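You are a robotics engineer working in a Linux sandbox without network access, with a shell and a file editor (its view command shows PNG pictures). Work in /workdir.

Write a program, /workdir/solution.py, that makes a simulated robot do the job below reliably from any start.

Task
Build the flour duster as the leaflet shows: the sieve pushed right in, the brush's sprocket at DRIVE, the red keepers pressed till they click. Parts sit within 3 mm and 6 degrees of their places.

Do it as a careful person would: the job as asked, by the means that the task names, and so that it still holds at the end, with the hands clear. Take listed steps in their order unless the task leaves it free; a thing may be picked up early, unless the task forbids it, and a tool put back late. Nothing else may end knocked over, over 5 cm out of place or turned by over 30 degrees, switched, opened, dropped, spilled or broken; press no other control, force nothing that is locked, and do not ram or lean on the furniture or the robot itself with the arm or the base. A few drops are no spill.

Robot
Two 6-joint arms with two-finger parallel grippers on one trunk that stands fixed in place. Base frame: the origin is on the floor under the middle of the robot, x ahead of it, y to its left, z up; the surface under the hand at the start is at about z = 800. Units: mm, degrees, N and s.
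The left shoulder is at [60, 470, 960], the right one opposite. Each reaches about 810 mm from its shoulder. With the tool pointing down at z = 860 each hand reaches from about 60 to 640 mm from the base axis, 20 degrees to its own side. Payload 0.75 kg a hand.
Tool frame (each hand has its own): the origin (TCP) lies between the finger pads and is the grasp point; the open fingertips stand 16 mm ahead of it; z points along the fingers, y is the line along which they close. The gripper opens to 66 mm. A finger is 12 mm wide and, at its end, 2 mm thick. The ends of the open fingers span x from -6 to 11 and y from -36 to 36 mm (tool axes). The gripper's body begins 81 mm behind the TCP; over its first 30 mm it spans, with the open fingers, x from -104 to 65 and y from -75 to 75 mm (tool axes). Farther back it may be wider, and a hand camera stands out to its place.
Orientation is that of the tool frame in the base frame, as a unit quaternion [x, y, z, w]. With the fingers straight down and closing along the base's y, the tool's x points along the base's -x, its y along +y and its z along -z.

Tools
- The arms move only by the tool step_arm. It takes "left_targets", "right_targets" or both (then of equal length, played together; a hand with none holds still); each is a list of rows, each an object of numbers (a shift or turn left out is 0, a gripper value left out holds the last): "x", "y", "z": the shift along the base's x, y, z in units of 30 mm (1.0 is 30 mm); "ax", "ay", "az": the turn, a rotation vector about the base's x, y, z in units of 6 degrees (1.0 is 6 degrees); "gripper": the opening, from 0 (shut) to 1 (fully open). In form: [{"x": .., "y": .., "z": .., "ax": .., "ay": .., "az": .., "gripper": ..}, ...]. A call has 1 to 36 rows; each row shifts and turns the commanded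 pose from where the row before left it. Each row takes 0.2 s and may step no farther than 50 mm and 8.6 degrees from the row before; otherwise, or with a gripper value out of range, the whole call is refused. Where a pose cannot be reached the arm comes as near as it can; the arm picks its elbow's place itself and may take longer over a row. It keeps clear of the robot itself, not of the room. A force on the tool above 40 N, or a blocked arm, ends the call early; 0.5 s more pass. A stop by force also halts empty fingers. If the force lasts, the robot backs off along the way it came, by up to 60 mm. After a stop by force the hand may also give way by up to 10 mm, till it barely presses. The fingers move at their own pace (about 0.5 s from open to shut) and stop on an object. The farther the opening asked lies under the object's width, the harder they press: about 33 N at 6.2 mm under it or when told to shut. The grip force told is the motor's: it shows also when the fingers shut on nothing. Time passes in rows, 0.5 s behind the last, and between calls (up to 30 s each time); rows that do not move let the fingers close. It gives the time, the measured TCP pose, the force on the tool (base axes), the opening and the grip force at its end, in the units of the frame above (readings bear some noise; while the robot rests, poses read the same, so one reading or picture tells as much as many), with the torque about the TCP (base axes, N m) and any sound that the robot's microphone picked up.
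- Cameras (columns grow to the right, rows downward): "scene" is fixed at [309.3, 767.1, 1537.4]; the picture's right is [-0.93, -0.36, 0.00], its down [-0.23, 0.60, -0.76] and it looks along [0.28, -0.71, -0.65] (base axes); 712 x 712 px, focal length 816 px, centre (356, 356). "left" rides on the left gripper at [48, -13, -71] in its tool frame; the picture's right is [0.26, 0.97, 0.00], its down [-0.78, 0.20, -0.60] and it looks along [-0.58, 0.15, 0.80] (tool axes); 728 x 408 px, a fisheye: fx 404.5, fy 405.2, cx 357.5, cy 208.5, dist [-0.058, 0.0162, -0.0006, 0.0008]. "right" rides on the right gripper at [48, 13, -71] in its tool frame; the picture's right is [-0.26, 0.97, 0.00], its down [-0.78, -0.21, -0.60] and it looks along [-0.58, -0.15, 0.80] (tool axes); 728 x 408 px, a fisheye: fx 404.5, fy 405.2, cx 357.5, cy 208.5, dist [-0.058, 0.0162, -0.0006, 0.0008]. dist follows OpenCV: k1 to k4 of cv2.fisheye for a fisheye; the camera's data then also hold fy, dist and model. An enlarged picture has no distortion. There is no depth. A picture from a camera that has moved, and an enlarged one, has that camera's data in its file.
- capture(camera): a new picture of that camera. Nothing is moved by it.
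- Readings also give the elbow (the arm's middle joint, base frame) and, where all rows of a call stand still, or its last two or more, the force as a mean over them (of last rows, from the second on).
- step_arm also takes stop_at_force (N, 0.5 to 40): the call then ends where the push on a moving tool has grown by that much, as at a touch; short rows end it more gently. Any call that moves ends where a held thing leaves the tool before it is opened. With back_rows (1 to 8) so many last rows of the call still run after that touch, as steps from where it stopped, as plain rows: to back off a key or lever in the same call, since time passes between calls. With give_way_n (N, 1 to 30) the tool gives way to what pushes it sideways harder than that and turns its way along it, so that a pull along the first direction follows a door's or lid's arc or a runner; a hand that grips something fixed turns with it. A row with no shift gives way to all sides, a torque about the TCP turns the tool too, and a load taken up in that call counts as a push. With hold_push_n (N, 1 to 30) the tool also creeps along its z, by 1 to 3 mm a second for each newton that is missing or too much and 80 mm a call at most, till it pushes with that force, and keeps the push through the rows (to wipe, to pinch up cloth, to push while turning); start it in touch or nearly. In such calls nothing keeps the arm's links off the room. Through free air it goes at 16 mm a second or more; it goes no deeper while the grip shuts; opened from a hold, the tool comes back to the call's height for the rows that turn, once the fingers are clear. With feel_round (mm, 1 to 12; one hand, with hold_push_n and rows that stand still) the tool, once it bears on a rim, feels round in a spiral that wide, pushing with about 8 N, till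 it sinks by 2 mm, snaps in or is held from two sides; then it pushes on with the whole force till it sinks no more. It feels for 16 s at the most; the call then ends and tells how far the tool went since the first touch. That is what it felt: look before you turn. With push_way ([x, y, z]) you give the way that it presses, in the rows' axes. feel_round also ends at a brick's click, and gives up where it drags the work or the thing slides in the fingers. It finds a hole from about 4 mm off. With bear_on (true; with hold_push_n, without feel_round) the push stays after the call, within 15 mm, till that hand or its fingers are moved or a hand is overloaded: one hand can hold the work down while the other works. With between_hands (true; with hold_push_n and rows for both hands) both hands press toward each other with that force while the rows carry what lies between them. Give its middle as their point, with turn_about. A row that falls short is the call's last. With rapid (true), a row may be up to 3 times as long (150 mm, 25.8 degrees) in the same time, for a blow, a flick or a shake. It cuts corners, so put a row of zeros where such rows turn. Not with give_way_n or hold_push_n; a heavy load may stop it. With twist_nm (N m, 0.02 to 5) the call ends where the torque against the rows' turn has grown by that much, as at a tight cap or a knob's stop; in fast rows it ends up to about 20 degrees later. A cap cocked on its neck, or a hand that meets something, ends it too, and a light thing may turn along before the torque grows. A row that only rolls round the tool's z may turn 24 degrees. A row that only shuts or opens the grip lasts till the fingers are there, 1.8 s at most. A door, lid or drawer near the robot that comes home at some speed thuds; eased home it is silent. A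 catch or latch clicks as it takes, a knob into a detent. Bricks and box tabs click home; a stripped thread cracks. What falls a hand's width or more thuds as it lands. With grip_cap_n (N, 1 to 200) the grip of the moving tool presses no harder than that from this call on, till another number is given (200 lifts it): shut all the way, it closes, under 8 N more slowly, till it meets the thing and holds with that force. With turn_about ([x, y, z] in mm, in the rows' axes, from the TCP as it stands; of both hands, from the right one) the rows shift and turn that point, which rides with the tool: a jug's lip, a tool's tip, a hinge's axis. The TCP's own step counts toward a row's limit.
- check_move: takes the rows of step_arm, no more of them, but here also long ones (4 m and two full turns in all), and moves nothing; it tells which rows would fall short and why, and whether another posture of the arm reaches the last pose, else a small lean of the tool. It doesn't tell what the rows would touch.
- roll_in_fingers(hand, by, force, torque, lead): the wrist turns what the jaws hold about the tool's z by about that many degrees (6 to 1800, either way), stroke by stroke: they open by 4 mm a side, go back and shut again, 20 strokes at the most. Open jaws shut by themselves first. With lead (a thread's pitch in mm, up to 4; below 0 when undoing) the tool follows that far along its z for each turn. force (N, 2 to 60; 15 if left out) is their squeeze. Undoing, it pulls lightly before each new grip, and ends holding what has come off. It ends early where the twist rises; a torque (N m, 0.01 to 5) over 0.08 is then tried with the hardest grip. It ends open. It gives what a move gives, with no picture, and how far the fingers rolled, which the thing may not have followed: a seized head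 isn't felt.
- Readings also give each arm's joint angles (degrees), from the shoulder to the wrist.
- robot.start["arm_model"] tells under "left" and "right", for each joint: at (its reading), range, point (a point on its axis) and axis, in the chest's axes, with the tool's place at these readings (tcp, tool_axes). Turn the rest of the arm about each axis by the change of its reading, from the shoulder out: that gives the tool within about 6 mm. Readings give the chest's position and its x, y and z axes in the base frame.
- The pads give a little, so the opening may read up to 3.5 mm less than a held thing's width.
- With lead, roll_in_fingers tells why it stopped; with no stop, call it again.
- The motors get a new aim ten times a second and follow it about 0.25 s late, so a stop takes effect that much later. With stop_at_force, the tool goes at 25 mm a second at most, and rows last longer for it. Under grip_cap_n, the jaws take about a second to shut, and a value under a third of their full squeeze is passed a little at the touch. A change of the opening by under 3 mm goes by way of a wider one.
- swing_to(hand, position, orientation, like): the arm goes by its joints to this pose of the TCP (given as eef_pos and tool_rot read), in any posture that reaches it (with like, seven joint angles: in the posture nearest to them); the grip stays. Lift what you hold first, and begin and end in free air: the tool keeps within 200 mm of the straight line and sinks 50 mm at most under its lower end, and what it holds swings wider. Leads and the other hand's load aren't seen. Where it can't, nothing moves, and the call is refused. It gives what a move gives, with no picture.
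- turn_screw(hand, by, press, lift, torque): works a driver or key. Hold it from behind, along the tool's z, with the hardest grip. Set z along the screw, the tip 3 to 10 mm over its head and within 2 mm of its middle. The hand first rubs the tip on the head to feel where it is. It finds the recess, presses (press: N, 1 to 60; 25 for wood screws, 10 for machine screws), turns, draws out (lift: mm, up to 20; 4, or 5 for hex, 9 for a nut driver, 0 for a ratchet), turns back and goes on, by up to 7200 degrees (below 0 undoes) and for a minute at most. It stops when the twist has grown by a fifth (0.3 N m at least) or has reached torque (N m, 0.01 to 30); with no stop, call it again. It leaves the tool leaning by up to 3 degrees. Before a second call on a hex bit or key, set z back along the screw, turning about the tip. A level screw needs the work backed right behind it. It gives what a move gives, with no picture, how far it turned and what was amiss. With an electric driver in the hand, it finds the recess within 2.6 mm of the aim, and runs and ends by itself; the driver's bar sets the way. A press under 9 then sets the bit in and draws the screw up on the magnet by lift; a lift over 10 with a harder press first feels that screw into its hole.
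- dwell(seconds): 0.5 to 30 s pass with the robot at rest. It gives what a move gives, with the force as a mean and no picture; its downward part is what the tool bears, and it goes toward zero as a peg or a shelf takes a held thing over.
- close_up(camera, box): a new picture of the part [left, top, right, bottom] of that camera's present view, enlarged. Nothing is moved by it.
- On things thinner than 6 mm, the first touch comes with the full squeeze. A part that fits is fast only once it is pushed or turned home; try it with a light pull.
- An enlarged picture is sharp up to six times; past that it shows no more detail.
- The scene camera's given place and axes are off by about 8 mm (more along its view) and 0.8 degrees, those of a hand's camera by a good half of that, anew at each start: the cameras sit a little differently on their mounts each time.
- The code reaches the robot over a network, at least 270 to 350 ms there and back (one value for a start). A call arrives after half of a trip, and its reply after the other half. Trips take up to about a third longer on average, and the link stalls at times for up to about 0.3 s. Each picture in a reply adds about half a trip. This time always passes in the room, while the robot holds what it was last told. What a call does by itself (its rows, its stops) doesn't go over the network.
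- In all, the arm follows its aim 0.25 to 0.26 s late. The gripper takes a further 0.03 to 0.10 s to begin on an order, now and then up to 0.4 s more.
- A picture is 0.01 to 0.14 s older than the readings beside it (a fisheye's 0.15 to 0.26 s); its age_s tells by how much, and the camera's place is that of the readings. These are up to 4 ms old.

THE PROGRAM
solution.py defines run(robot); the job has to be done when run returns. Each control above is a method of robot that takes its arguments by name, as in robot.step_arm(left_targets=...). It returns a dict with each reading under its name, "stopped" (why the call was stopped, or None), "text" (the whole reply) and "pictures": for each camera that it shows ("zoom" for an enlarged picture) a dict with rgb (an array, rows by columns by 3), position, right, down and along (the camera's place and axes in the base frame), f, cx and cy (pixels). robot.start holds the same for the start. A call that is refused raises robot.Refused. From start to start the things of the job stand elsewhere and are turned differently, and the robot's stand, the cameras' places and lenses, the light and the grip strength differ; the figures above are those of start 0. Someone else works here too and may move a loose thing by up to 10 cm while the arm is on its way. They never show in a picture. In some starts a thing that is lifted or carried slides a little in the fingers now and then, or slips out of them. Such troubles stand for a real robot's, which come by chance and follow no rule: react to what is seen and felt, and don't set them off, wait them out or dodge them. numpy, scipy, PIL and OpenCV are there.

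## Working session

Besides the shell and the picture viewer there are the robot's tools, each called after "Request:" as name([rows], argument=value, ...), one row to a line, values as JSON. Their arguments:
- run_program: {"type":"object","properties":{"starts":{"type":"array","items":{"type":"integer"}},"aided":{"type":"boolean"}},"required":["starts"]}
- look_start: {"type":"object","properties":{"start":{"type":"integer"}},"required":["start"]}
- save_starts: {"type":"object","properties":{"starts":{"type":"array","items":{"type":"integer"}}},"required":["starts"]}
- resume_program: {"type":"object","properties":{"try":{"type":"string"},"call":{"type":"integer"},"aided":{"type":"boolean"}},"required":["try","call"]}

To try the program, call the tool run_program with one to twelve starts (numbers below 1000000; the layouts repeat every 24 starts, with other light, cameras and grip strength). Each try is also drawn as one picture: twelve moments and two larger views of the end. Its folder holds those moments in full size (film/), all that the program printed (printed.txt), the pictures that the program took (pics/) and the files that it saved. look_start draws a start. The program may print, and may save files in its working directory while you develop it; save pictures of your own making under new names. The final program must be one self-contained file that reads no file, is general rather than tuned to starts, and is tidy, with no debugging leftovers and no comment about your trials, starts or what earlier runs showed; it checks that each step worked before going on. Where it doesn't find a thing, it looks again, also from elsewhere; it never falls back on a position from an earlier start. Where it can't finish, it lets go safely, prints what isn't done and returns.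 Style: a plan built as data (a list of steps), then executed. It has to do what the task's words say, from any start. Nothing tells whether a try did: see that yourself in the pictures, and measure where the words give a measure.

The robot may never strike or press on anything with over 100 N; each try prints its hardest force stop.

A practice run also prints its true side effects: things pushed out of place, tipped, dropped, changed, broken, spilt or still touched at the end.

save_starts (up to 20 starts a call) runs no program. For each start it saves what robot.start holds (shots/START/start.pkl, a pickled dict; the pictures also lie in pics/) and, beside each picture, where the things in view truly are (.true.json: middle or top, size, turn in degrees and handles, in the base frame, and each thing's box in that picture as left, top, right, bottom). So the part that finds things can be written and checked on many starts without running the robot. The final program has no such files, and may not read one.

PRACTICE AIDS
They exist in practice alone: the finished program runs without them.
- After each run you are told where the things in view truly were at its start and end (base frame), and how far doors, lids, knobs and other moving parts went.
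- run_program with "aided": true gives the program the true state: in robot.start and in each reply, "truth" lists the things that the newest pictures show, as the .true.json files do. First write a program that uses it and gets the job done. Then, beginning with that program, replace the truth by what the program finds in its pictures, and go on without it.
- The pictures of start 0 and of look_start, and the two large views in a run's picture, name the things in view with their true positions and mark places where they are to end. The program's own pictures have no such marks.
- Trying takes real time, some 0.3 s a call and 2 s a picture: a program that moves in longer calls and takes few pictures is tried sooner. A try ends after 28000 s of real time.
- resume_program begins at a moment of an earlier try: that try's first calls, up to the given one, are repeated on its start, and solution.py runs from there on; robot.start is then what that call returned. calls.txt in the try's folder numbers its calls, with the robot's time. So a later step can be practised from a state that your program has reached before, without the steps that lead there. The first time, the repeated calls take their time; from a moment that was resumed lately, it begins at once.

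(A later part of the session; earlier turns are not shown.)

View /workdir/v/a.png

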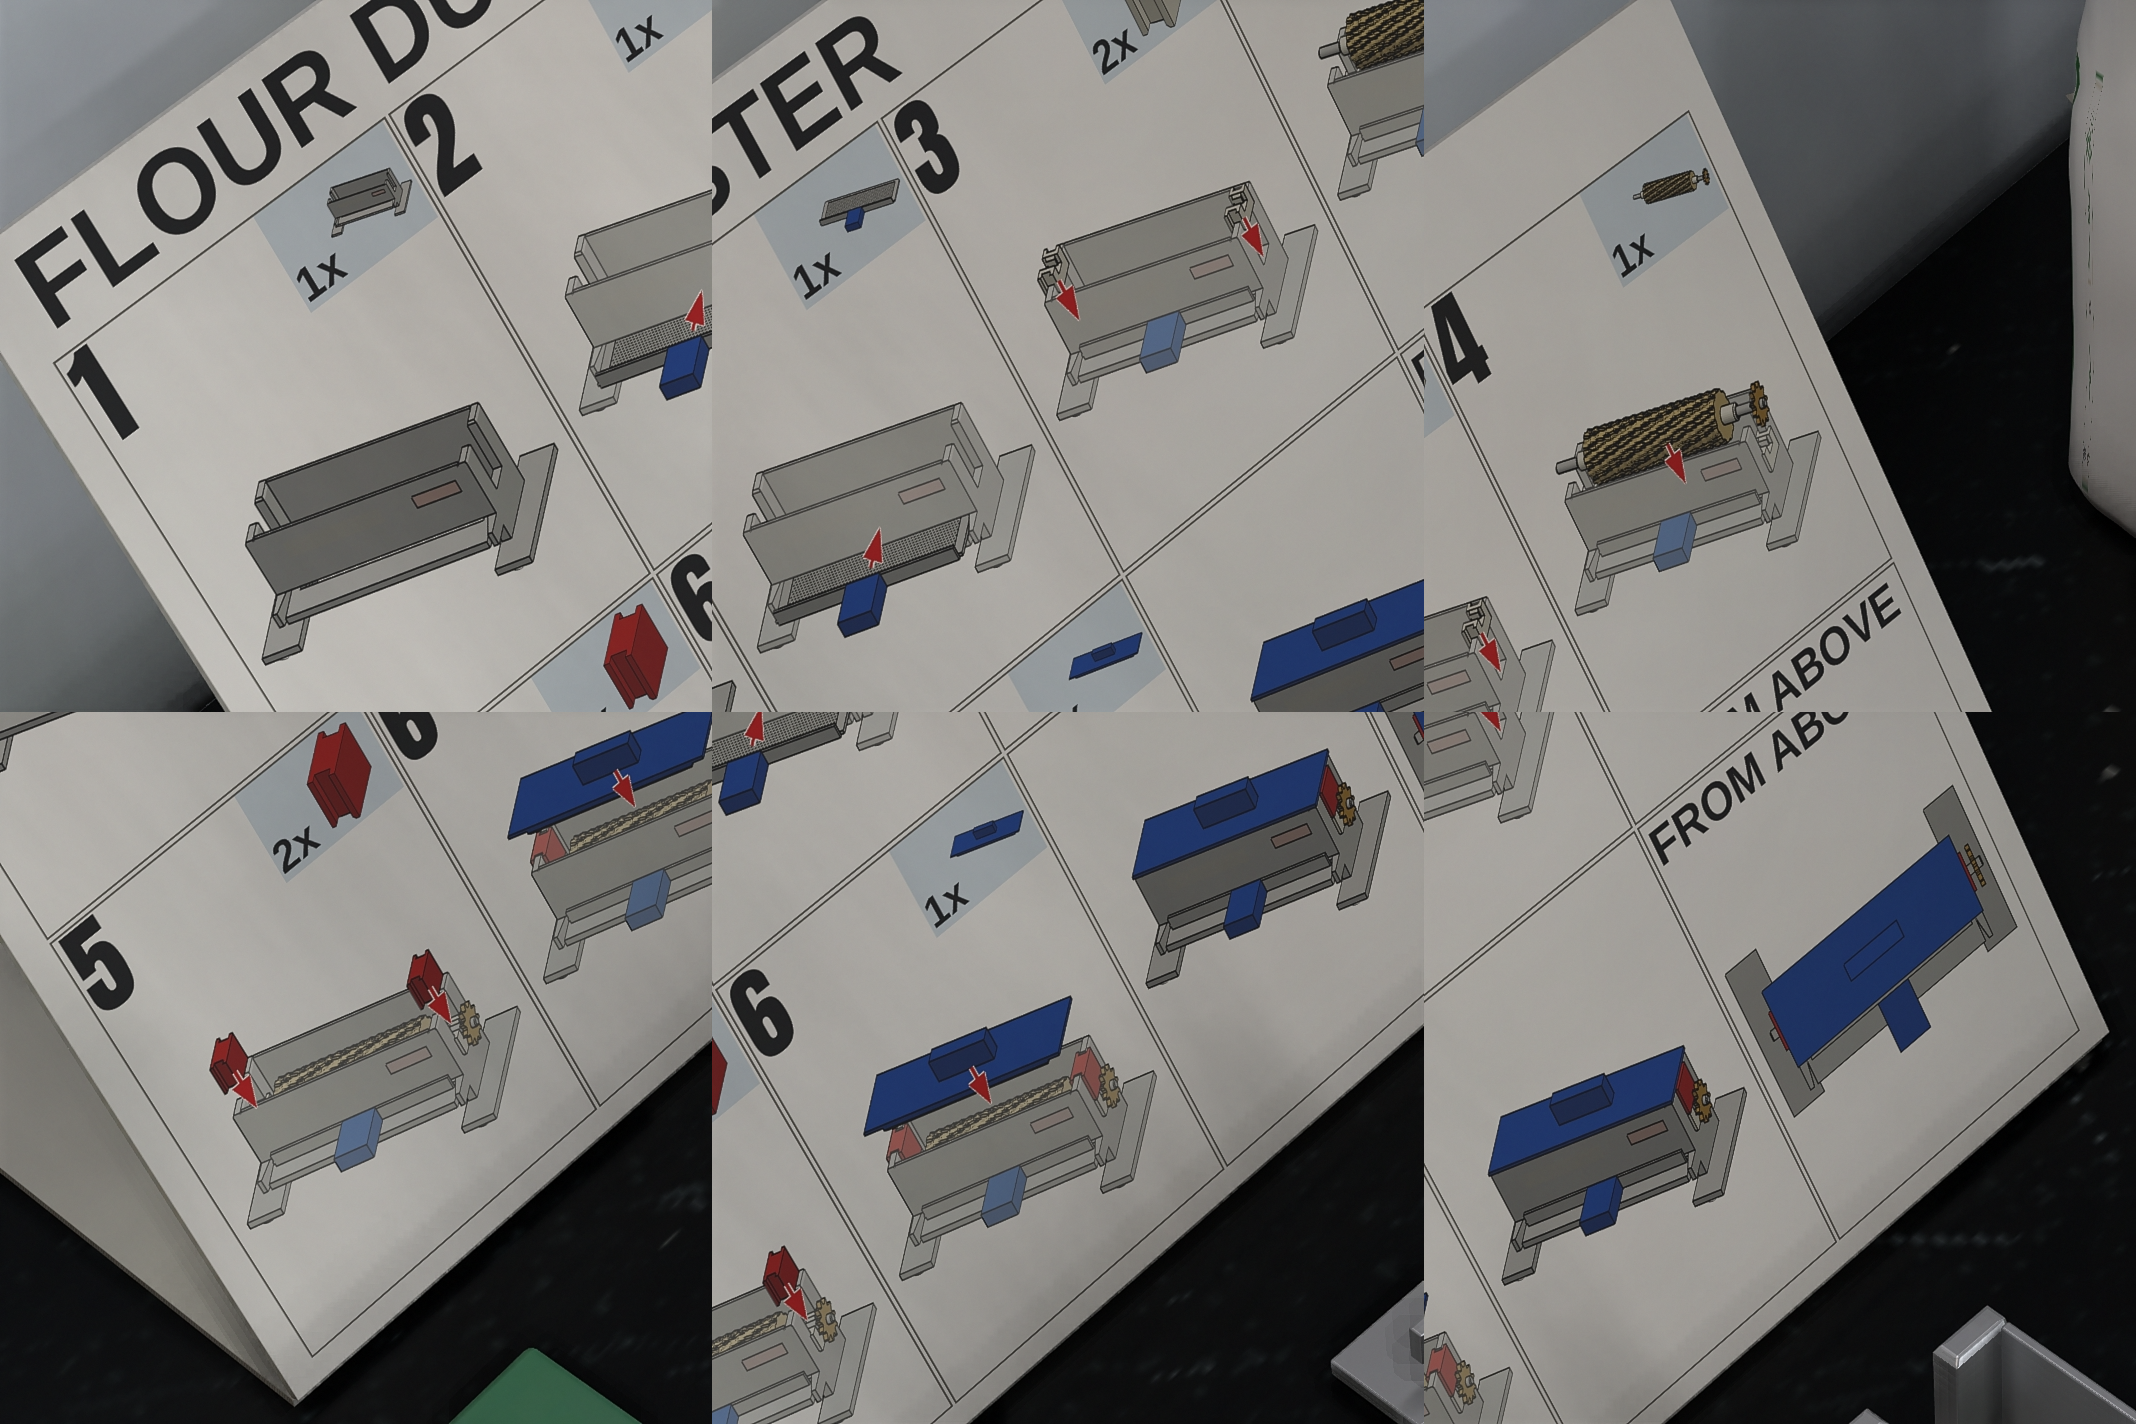

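```bash
cd /workdir; cat > solution.py <<'E'
import numpy as np, cv2
def proj(p,X):
    d=np.array(X,float)-p['position']
    z=d@p['along']
    return np.array([p['cx']+p['f']*(d@p['right'])/z,p['cy']+p['f']*(d@p['down'])/z]),z
def run(robot):
    s=robot.start
    p=s['pictures']['scene']
    T=s['truth']
    n=0
    for t in T:
        if 'size' not in t or 'box' in t['name'] or 'timer' in t['name']: continue
        u,z=proj(p,t['centre'])
        h=max(59,max(t['size'])*0.56*p['f']/z)
        u=np.clip(u,h,712-h)
        r=robot.close_up(camera='scene',box=[int(u[0]-h),int(u[1]-h),int(u[0]+h),int(u[1]+h)])
        n+=1
        print(n,t['name'],t['centre'],t['yaw'],t['tilt'])
E

```

```text
(no output)
```

Request:
run_program(starts=[0,4,5,2], aided=true)

```text
start 0: the program ran to its end; ended at 4 s after 9 calls; force stops 0; side effects: none; picture: runs/004_start0/film.png
truly, at the start (base frame, mm): flour duster trough middle [600.0, -22.0, 844.0], turned 129.0 degrees; sieve drawer middle [743.0, 353.0, 821.0], turned -129.0 degrees; shaft bearing middle [356.0, 220.0, 809.0], turned -60.0 degrees; shaft bearing middle [493.0, 164.0, 813.0], turned 103.0 degrees; brush roller middle [521.0, -344.0, 833.0], turned -85.0 degrees; duster lid middle [636.0, -304.0, 824.0], turned -110.0 degrees; bearing keeper middle [511.0, 382.0, 821.0], turned 141.0 degrees; bearing keeper middle [428.0, 252.0, 813.0], turned -37.0 degrees; green parts board middle [640.0, 270.0, 808.0], turned -90.0 degrees
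truly, at the end (base frame, mm): flour duster trough middle [600.0, -22.0, 844.0], turned 129.0 degrees; sieve drawer middle [743.0, 353.0, 821.0], turned -129.0 degrees; shaft bearing middle [356.0, 220.0, 809.0], turned -60.0 degrees; shaft bearing middle [493.0, 164.0, 813.0], turned 103.0 degrees; brush roller middle [521.0, -344.0, 833.0], turned -85.0 degrees; duster lid middle [636.0, -304.0, 824.0], turned -110.0 degrees; bearing keeper middle [511.0, 382.0, 821.0], turned 141.0 degrees; bearing keeper middle [428.0, 252.0, 813.0], turned -37.0 degrees; green parts board middle [640.0, 270.0, 808.0], turned -90.0 degrees
1 flour duster trough [600.0, -22.0, 844.0] 129.0 0
2 sieve drawer [743.0, 353.0, 821.0] -129.0 8
3 shaft bearing [356.0, 220.0, 809.0] -60.0 0
4 shaft bearing [493.0, 164.0, 813.0] 103.0 16
5 brush roller [521.0, -344.0, 833.0] -85.0 11
6 duster lid [636.0, -304.0, 824.0] -110.0 0
7 bearing keeper [511.0, 382.0, 821.0] 141.0 0
8 bearing keeper [428.0, 252.0, 813.0] -37.0 0
9 green parts board [640.0, 270.0, 808.0] -90.0 0

start 4: the program ran to its end; ended at 4 s after 7 calls; force stops 0; side effects: none; picture: runs/004_start4/film.png
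truly, at the start (base frame, mm): flour duster trough middle [655.0, -67.0, 844.0], turned -104.0 degrees; sieve drawer middle [742.0, 265.0, 824.0], turned -90.0 degrees; shaft bearing middle [502.0, 199.0, 816.0], turned -65.0 degrees; brush roller middle [511.0, -418.0, 833.0], turned -82.0 degrees; duster lid middle [507.0, -138.0, 816.0], turned -87.0 degrees; bearing keeper middle [428.0, 134.0, 813.0], turned -180.0 degrees; bearing keeper middle [575.0, 161.0, 821.0], turned -171.0 degrees; tool box lid middle [570.0, 835.0, 975.0], turned to -0.0 degrees (shut 0.0, open 100.0); steel tool box middle [575.0, 844.0, 885.0], turned -90.0 degrees; dial middle [540.0, 500.0, 848.0], turned to 0.0 degrees (shut 0.0, open 355.0); kitchen timer middle [540.0, 500.0, 817.0], turned -90.0 degrees
truly, at the end (base frame, mm): flour duster trough middle [655.0, -67.0, 844.0], turned -104.0 degrees; sieve drawer middle [742.0, 265.0, 824.0], turned -90.0 degrees; shaft bearing middle [502.0, 199.0, 816.0], turned -65.0 degrees; brush roller middle [511.0, -418.0, 833.0], turned -82.0 degrees; duster lid middle [507.0, -138.0, 816.0], turned -87.0 degrees; bearing keeper middle [428.0, 134.0, 813.0], turned -180.0 degrees; bearing keeper middle [575.0, 161.0, 821.0], turned -171.0 degrees; tool box lid middle [570.0, 835.0, 975.0], turned to -0.0 degrees (shut 0.0, open 100.0); steel tool box middle [575.0, 844.0, 885.0], turned -90.0 degrees; dial middle [540.0, 500.0, 848.0], turned to 0.0 degrees (shut 0.0, open 355.0); kitchen timer middle [540.0, 500.0, 817.0], turned -90.0 degrees
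truly, parts that move: tool box lid turns from 0 (shut) to 100 (open) degrees: -0 at the start, -0 to -0 on the way, -0 at the end; dial turns from 0 (shut) to 355 (open) degrees: 0 at the start, 0 to 0 on the way, 0 at the end
1 flour duster trough [655.0, -67.0, 844.0] -104.0 0
2 sieve drawer [742.0, 265.0, 824.0] -90.0 0
3 shaft bearing [502.0, 199.0, 816.0] -65.0 25
4 brush roller [511.0, -418.0, 833.0] -82.0 11
5 duster lid [507.0, -138.0, 816.0] -87.0 0
6 bearing keeper [428.0, 134.0, 813.0] -180.0 0
7 bearing keeper [575.0, 161.0, 821.0] -171.0 0

start 5: the program ran to its end; ended at 4 s after 8 calls; force stops 0; side effects: none; picture: runs/004_start5/film.png
truly, at the start (base frame, mm): flour duster trough middle [523.0, -130.0, 844.0], turned 9.0 degrees; sieve drawer middle [721.0, 310.0, 824.0], turned 91.0 degrees; shaft bearing middle [630.0, 380.0, 817.0], turned -23.0 degrees; shaft bearing middle [626.0, 52.0, 809.0], turned 102.0 degrees; brush roller middle [551.0, -383.0, 833.0], turned -89.0 degrees; duster lid middle [708.0, -438.0, 824.0], turned -116.0 degrees; bearing keeper middle [551.0, 257.0, 821.0], turned -148.0 degrees; bearing keeper middle [651.0, 123.0, 808.0], turned 29.0 degrees; tool box lid middle [570.0, 835.0, 975.0], turned to -0.0 degrees (shut 0.0, open 100.0); steel tool box middle [575.0, 844.0, 885.0], turned -90.0 degrees
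truly, at the end (base frame, mm): flour duster trough middle [523.0, -130.0, 844.0], turned 9.0 degrees; sieve drawer middle [721.0, 310.0, 824.0], turned 91.0 degrees; shaft bearing middle [630.0, 380.0, 817.0], turned -23.0 degrees; shaft bearing middle [626.0, 52.0, 809.0], turned 102.0 degrees; brush roller middle [551.0, -383.0, 833.0], turned -89.0 degrees; duster lid middle [708.0, -438.0, 824.0], turned -116.0 degrees; bearing keeper middle [551.0, 257.0, 821.0], turned -148.0 degrees; bearing keeper middle [651.0, 123.0, 808.0], turned 29.0 degrees; tool box lid middle [570.0, 835.0, 975.0], turned to -0.0 degrees (shut 0.0, open 100.0); steel tool box middle [575.0, 844.0, 885.0], turned -90.0 degrees
truly, parts that move: tool box lid turns from 0 (shut) to 100 (open) degrees: -0 at the start, -0 to -0 on the way, -0 at the end
1 flour duster trough [523.0, -130.0, 844.0] 9.0 0
2 sieve drawer [721.0, 310.0, 824.0] 91.0 0
3 shaft bearing [630.0, 380.0, 817.0] -23.0 0
4 shaft bearing [626.0, 52.0, 809.0] 102.0 0
5 brush roller [551.0, -383.0, 833.0] -89.0 11
6 duster lid [708.0, -438.0, 824.0] -116.0 0
7 bearing keeper [551.0, 257.0, 821.0] -148.0 0
8 bearing keeper [651.0, 123.0, 808.0] 29.0 90

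start 2: the program ran to its end; ended at 5 s after 9 calls; force stops 0; side effects: none; picture: runs/004_start2/film.png
truly, at the start (base frame, mm): flour duster trough middle [531.0, 21.0, 844.0], turned -136.0 degrees; sieve drawer middle [692.0, 308.0, 824.0], turned -78.0 degrees; shaft bearing middle [588.0, 223.0, 817.0], turned 3.0 degrees; shaft bearing middle [379.0, 255.0, 809.0], turned -24.0 degrees; brush roller middle [551.0, -304.0, 833.0], turned -95.0 degrees; duster lid middle [680.0, -311.0, 824.0], turned -95.0 degrees; bearing keeper middle [534.0, 456.0, 819.0], turned 12.0 degrees; bearing keeper middle [584.0, 298.0, 821.0], turned -122.0 degrees; green fittings board middle [626.0, -306.0, 818.0], turned -95.0 degrees
truly, at the end (base frame, mm): flour duster trough middle [531.0, 21.0, 844.0], turned -136.0 degrees; sieve drawer middle [692.0, 308.0, 824.0], turned -78.0 degrees; shaft bearing middle [588.0, 223.0, 817.0], turned 3.0 degrees; shaft bearing middle [379.0, 255.0, 809.0], turned -24.0 degrees; brush roller middle [551.0, -304.0, 833.0], turned -95.0 degrees; duster lid middle [680.0, -311.0, 824.0], turned -95.0 degrees; bearing keeper middle [534.0, 456.0, 819.0], turned 12.0 degrees; bearing keeper middle [584.0, 298.0, 821.0], turned -122.0 degrees; green fittings board middle [626.0, -306.0, 818.0], turned -95.0 degrees
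1 flour duster trough [531.0, 21.0, 844.0] -136.0 0
2 sieve drawer [692.0, 308.0, 824.0] -78.0 0
3 shaft bearing [588.0, 223.0, 817.0] 3.0 0
4 shaft bearing [379.0, 255.0, 809.0] -24.0 0
5 brush roller [551.0, -304.0, 833.0] -95.0 11
6 duster lid [680.0, -311.0, 824.0] -95.0 0
7 bearing keeper [534.0, 456.0, 819.0] 12.0 23
8 bearing keeper [584.0, 298.0, 821.0] -122.0 0
9 green fittings board [626.0, -306.0, 818.0] -95.0 0
```

```bash
cd /workdir; cat > mont.py <<'E'
import sys,cv2,numpy as np
def mont(files,out,cols=3,size=None):
    ims=[cv2.imread(f) if isinstance(f,str) else f for f in files]
    if size: ims=[cv2.resize(i,(size,int(i.shape[0]*size/i.shape[1])),interpolation=cv2.INTER_AREA) for i in ims]
    h=max(i.shape[0] for i in ims);w=max(i.shape[1] for i in ims)
    rows=(len(ims)+cols-1)//cols
    o=np.zeros((rows*h,cols*w,3),np.uint8)
    for k,i in enumerate(ims):
        o[k//cols*h:k//cols*h+i.shape[0],k%cols*w:k%cols*w+i.shape[1]]=i
    cv2.imwrite(out,o)
if __name__=='__main__':
    mont(sys.argv[4:],sys.argv[1],int(sys.argv[2]),int(sys.argv[3]) or None)
E
R=runs/004_start; python3 mont.py v/a.png 2 0 ${R}0/pics/001_zoom.png ${R}4/pics/001_zoom.png ${R}5/pics/001_zoom.png ${R}2/pics/001_zoom.png; python3 mont.py v/b.png 3 0 ${R}0/pics/00{2,3,8}_zoom.png ${R}2/pics/00{5,6}_zoom.png ${R}5/pics/008_zoom.png
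```

```text
(no output)
```

View /workdir/v/a.png

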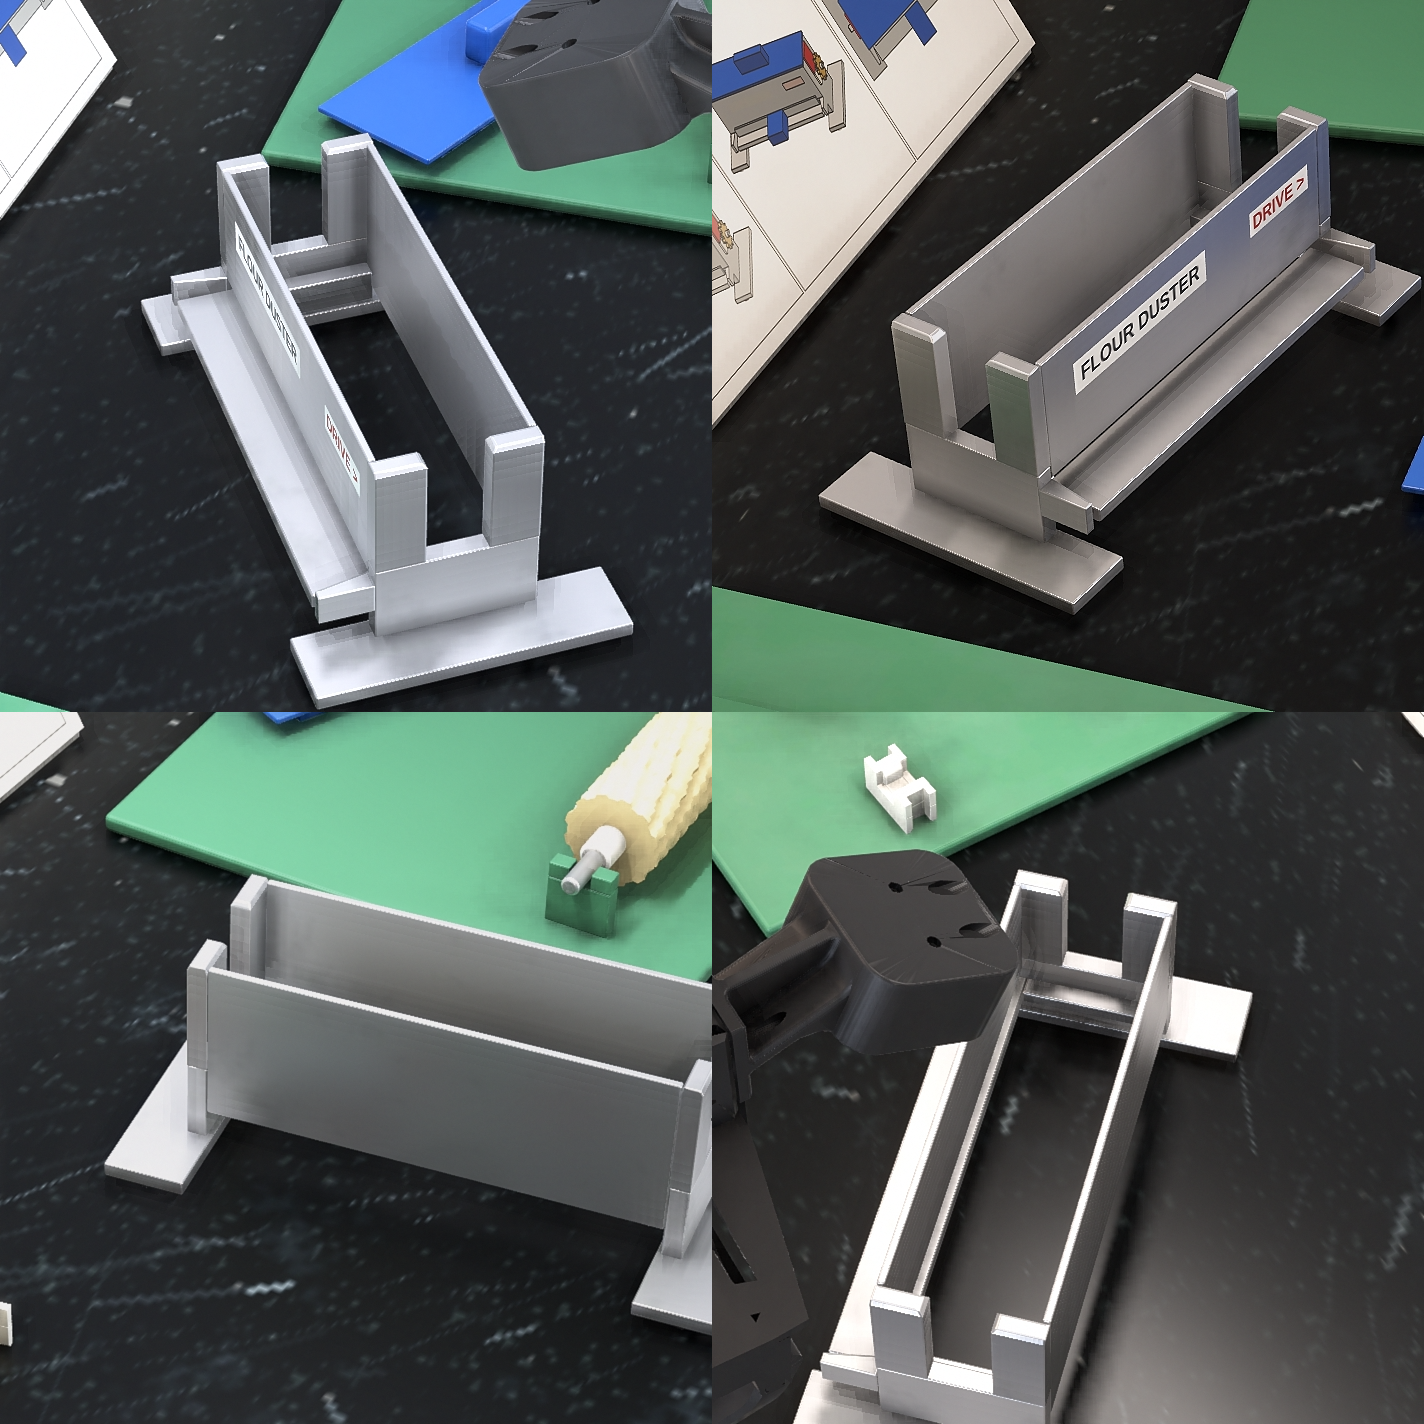

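View /workdir/v/b.png

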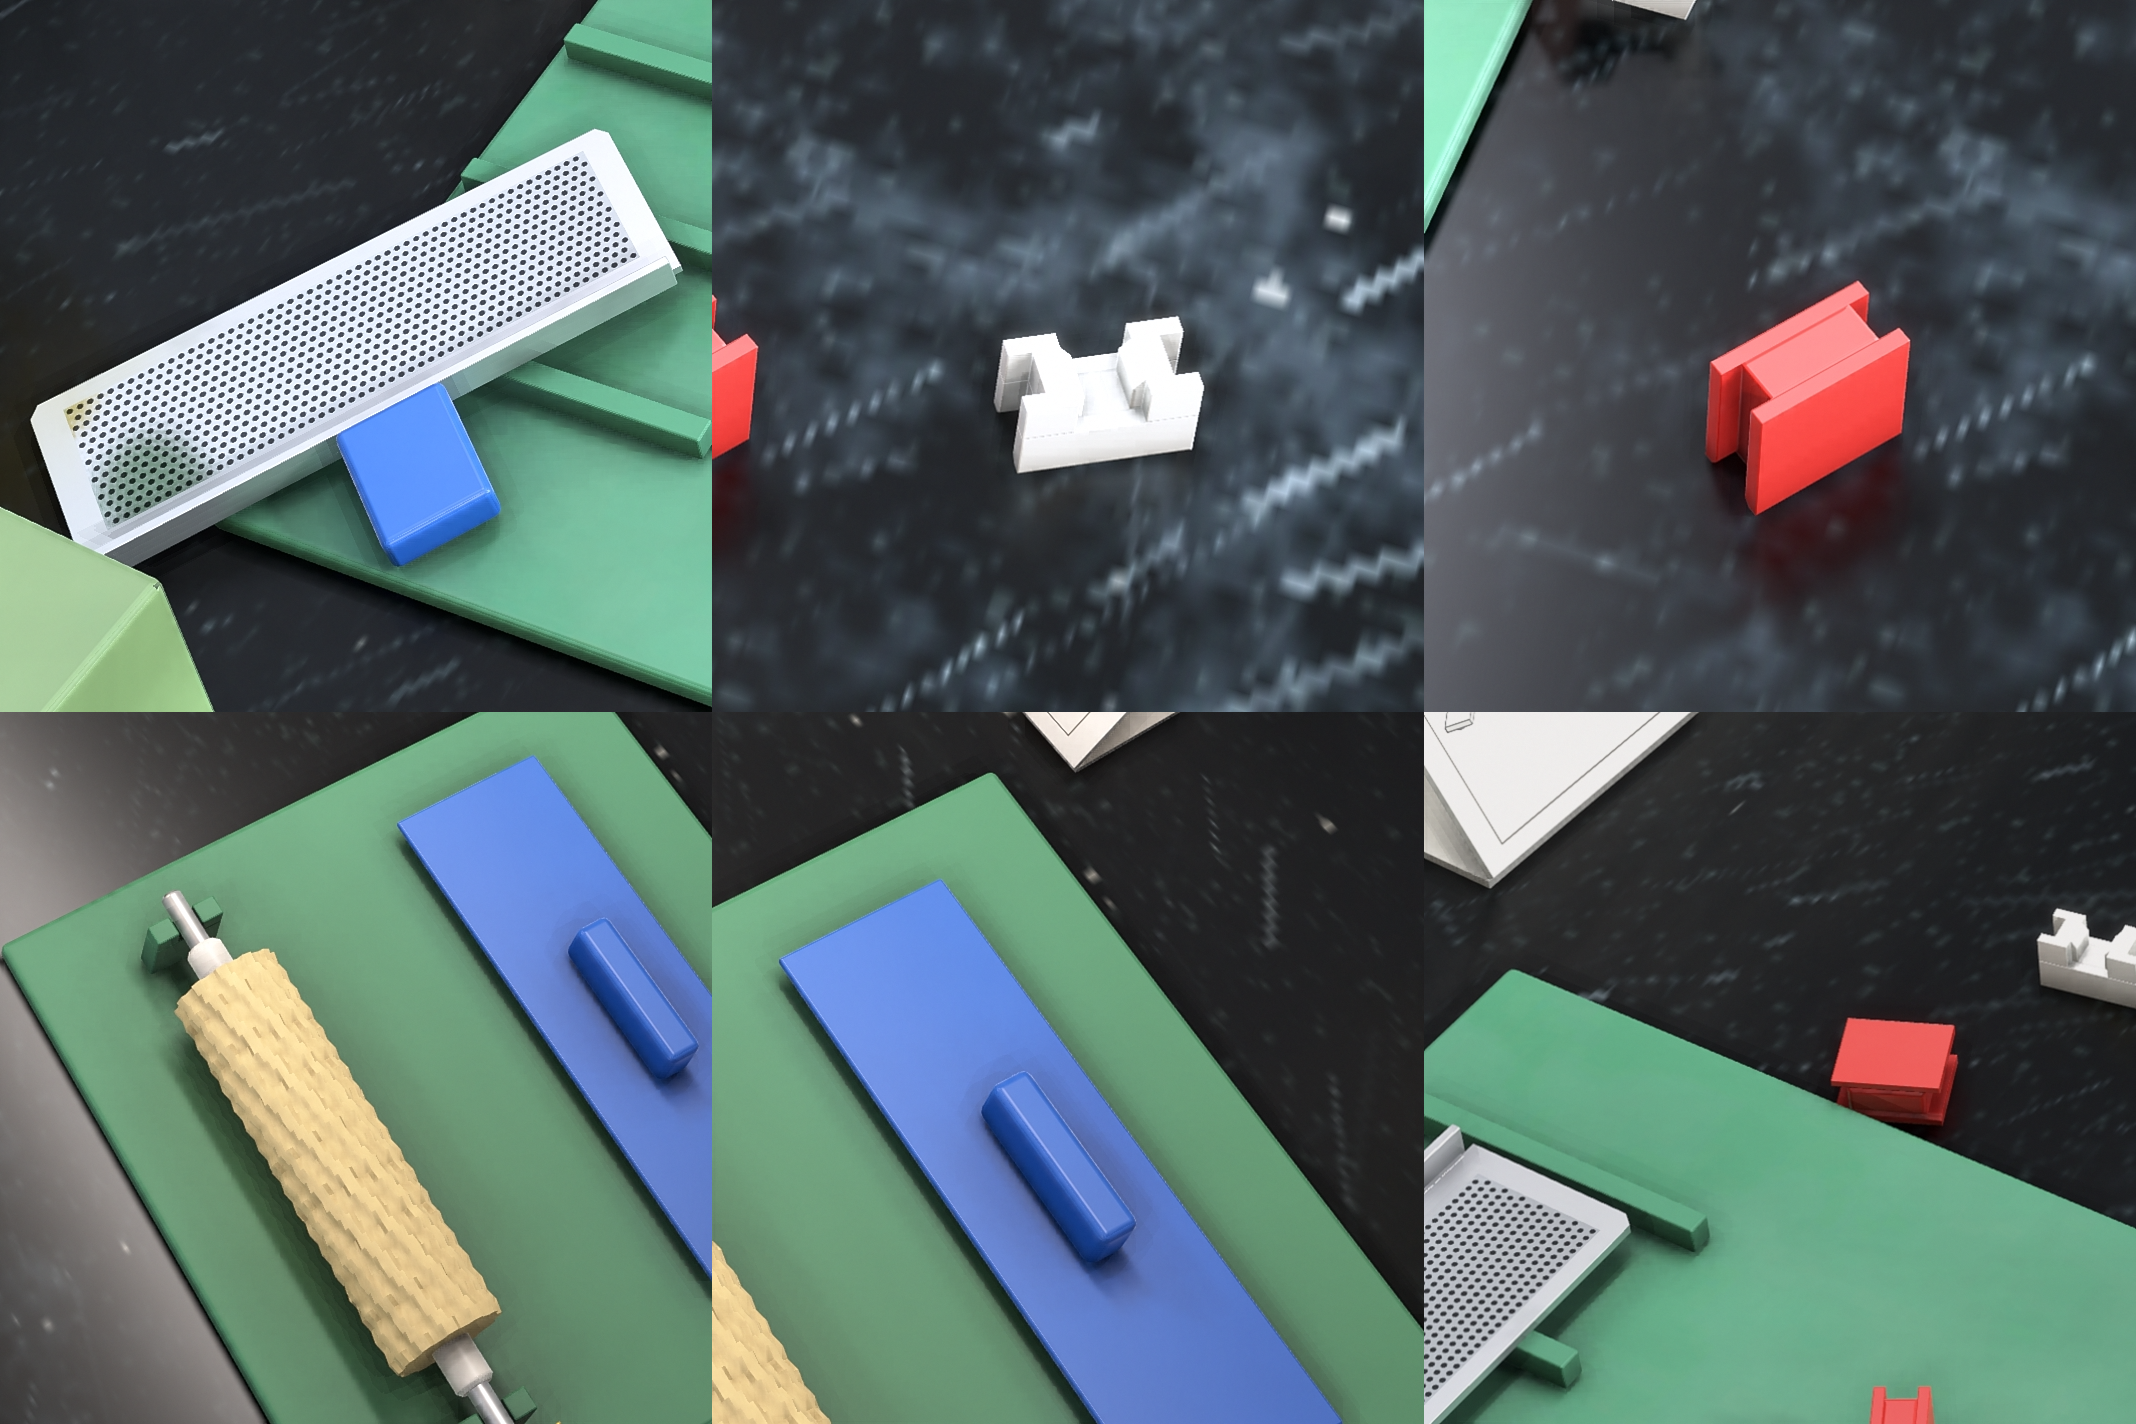

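```bash
cd /workdir; cat > solution.py <<'E'
import numpy as np, cv2, time, os
def run(robot):
    print(os.getcwd(), os.path.exists('/workdir/mont.py'), os.cpu_count())
    def go(rows,**k):
        t=time.time()
        r=robot.step_arm(left_targets=rows,**k)
        print(rows[0],len(rows),'real %.1f'%(time.time()-t),r['time_s'],r['left_eef_pos'],r['left_tool_rot'],r['left_contact_force'],r['left_joint angles'],r['stopped'],list(r.get('pictures',{})))
        return r
    print(robot.start['left_eef_pos'])
    r=go([{'x':0}]*2); print(r['text'])
    go([{'x':0}]*2)
    go([{'x':1}]*4)
    go([{'x':0}]*2)
    go([{'x':0}]*10)
    go([{'z':-1}]*3)
    go([{'x':0}]*5)
    for i in range(5): go([{'x':1/30}])
    for i in range(8): go([{'x':-1/30}])
    for i in range(5): go([{'z':1/30}])
    for i in range(8): go([{'z':-1/30}])
    for i in range(5): go([{'y':1/30}])
    for i in range(8): go([{'y':-1/30}])
    t=time.time();r=robot.check_move(left_targets=[{'x':10}]);print(r,time.time()-t)
    t=time.time();r=robot.capture(camera='left');print(r.keys(),r['text'],time.time()-t)
    t=time.time();r=robot.close_up(camera='left',box=[200,0,520,320]);print(r.keys(),r['text'],time.time()-t,{k:(v if k!='rgb' else v.shape) for k,v in r['pictures']['zoom'].items()})
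    t=time.time();r=robot.close_up(camera='left',box=[0,0,728,408]);print(r.keys(),r['text'],time.time()-t,{k:(v if k!='rgb' else v.shape) for k,v in r['pictures']['zoom'].items()})
    t=time.time();r=robot.close_up(camera='left',box=[500,100,700,200]);print(r.keys(),r['text'],time.time()-t,{k:(v if k!='rgb' else v.shape) for k,v in r['pictures']['zoom'].items()})
    t=time.time();r=robot.dwell(seconds=0.5);print(r['text'],time.time()-t)
E

```

```text
(no output)
```

Request:
run_program(starts=[10])

```text
start 10: the program ran to its end; ended at 54 s after 52 calls; force stops 0; side effects: none; picture: runs/005_start10/film.png
truly, at the start (base frame, mm): flour duster trough middle [403.0, 59.0, 844.0], turned 33.0 degrees; sieve drawer middle [441.0, 306.0, 812.0], turned -17.0 degrees; shaft bearing middle [567.0, 21.0, 809.0], turned 175.0 degrees; shaft bearing middle [582.0, 86.0, 809.0], turned 177.0 degrees; brush roller middle [515.0, -231.0, 833.0], turned -82.0 degrees; duster lid middle [650.0, -242.0, 824.0], turned 140.0 degrees; bearing keeper middle [593.0, 343.0, 821.0], turned 96.0 degrees; bearing keeper middle [607.0, 168.0, 813.0], turned 119.0 degrees; green fittings board middle [588.0, -217.0, 818.0], turned -82.0 degrees; green parts board middle [622.0, 361.0, 808.0], turned -84.0 degrees
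truly, at the end (base frame, mm): flour duster trough middle [403.0, 59.0, 844.0], turned 33.0 degrees; sieve drawer middle [441.0, 306.0, 812.0], turned -17.0 degrees; shaft bearing middle [567.0, 21.0, 809.0], turned 175.0 degrees; shaft bearing middle [582.0, 86.0, 809.0], turned 177.0 degrees; brush roller middle [515.0, -231.0, 833.0], turned -82.0 degrees; duster lid middle [650.0, -242.0, 824.0], turned 140.0 degrees; bearing keeper middle [593.0, 343.0, 821.0], turned 96.0 degrees; bearing keeper middle [607.0, 168.0, 813.0], turned 119.0 degrees; green parts board middle [622.0, 361.0, 808.0], turned -84.0 degrees; green fittings board middle [588.0, -217.0, 818.0], turned -82.0 degrees
0.0, 70.7, -0.1, 81.7, 39.9] None []
{'stopped': None, 'text': 'left hand would fall short: row 1 (row 1: the arm is stretched; short by 197.0 mm and 0.0 degrees; no clear posture reaches the last pose from here)', 'left hand would fall short': 'row 1 (row 1: the arm is stretched; short by 197.0 mm and 0.0 degrees; no clear posture reaches the last pose from here)', 'pictures': {}} 0.5412850379943848
dict_keys(['stopped', 'text', 'taken', 'pictures']) taken 2.468015193939209
dict_keys(['stopped', 'text', '1.89 times; it has an f, cx and cy of its own', 'pictures']) 1.89 times; it has an f, cx and cy of its own 2.4317264556884766 {'position': array([ 386.3,  140.8, 1017. ]), 'right': array([-0.2528,  0.9674,  0.0181]), 'down': array([0.7846, 0.1939, 0.589 ]), 'along': array([ 0.5662,  0.1631, -0.8079]), 'f': 763.2, 'cx': 357.2, 'cy': 485.3, 'age_s': 0.231, 'rgb': (728, 728, 3)}
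dict_keys(['stopped', 'text', '0.55 times; it has an f, cx and cy of its own', 'pictures']) 0.55 times; it has an f, cx and cy of its own 2.4789154529571533 {'position': array([ 386.3,  140.7, 1017.1]), 'right': array([-0.2527,  0.9674,  0.0179]), 'down': array([0.7845, 0.194 , 0.5891]), 'along': array([ 0.5663,  0.163 , -0.8079]), 'f': 220.8, 'cx': 348.8, 'cy': 370.3, 'age_s': 0.243, 'rgb': (728, 728, 3)}
dict_keys(['stopped', 'text', '2.03 times; it has an f, cx and cy of its own', 'pictures']) 2.03 times; it has an f, cx and cy of its own 2.1741220951080322 {'position': array([ 386.4,  140.7, 1017.2]), 'right': array([-0.2527,  0.9674,  0.0178]), 'down': array([0.7844, 0.194 , 0.5892]), 'along': array([ 0.5665,  0.1629, -0.8078]), 'f': 819.2, 'cx': -303.5, 'cy': 535.9, 'age_s': 0.248, 'rgb': (728, 728, 3)}
time_s: 54.1
left_eef_pos: [433.9, 155.1, 946.3]
left_tool_rot: [0.002, 1.0, 0.007, -0.006]
left_contact_force: [-5.6, 5.0, -2.8]
left_mean force: [-5.58, 5.25, -2.53]
left_torque: [-0.13, -0.18, 0.01]
left_width: 65.9
left_grasp_force: 0.0
left_joint angles: [40.2, 28.7, 0.0, 70.6, -0.1, 81.7, 39.9]
left_elbow: [212.5, 339.1, 1192.9]
right_eef_pos: [340.2, -91.1, 1042.2]
right_tool_rot: [-0.002, 1.0, -0.006, -0.005]
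right_contact_force: [0.0, 0.0, -0.2]
right_mean force: [-0.11, 0.25, 0.14]
right_torque: [-0.05, -0.02, 0.0]
right_width: 65.9
right_grasp_force: 0.1
right_joint angles: [53.5, 23.9, 0.0, 60.0, 0.1, 97.0, 53.2]
right_elbow: [163.3, -330.3, 1213.3]
chest position: [-0.1, -0.1, 960.0]
chest axes: [[1.0, 0.0, 0.0], [0.0, 1.0, 0.0], [0.0, 0.0, 1.0]] 1.5524742603302002
```

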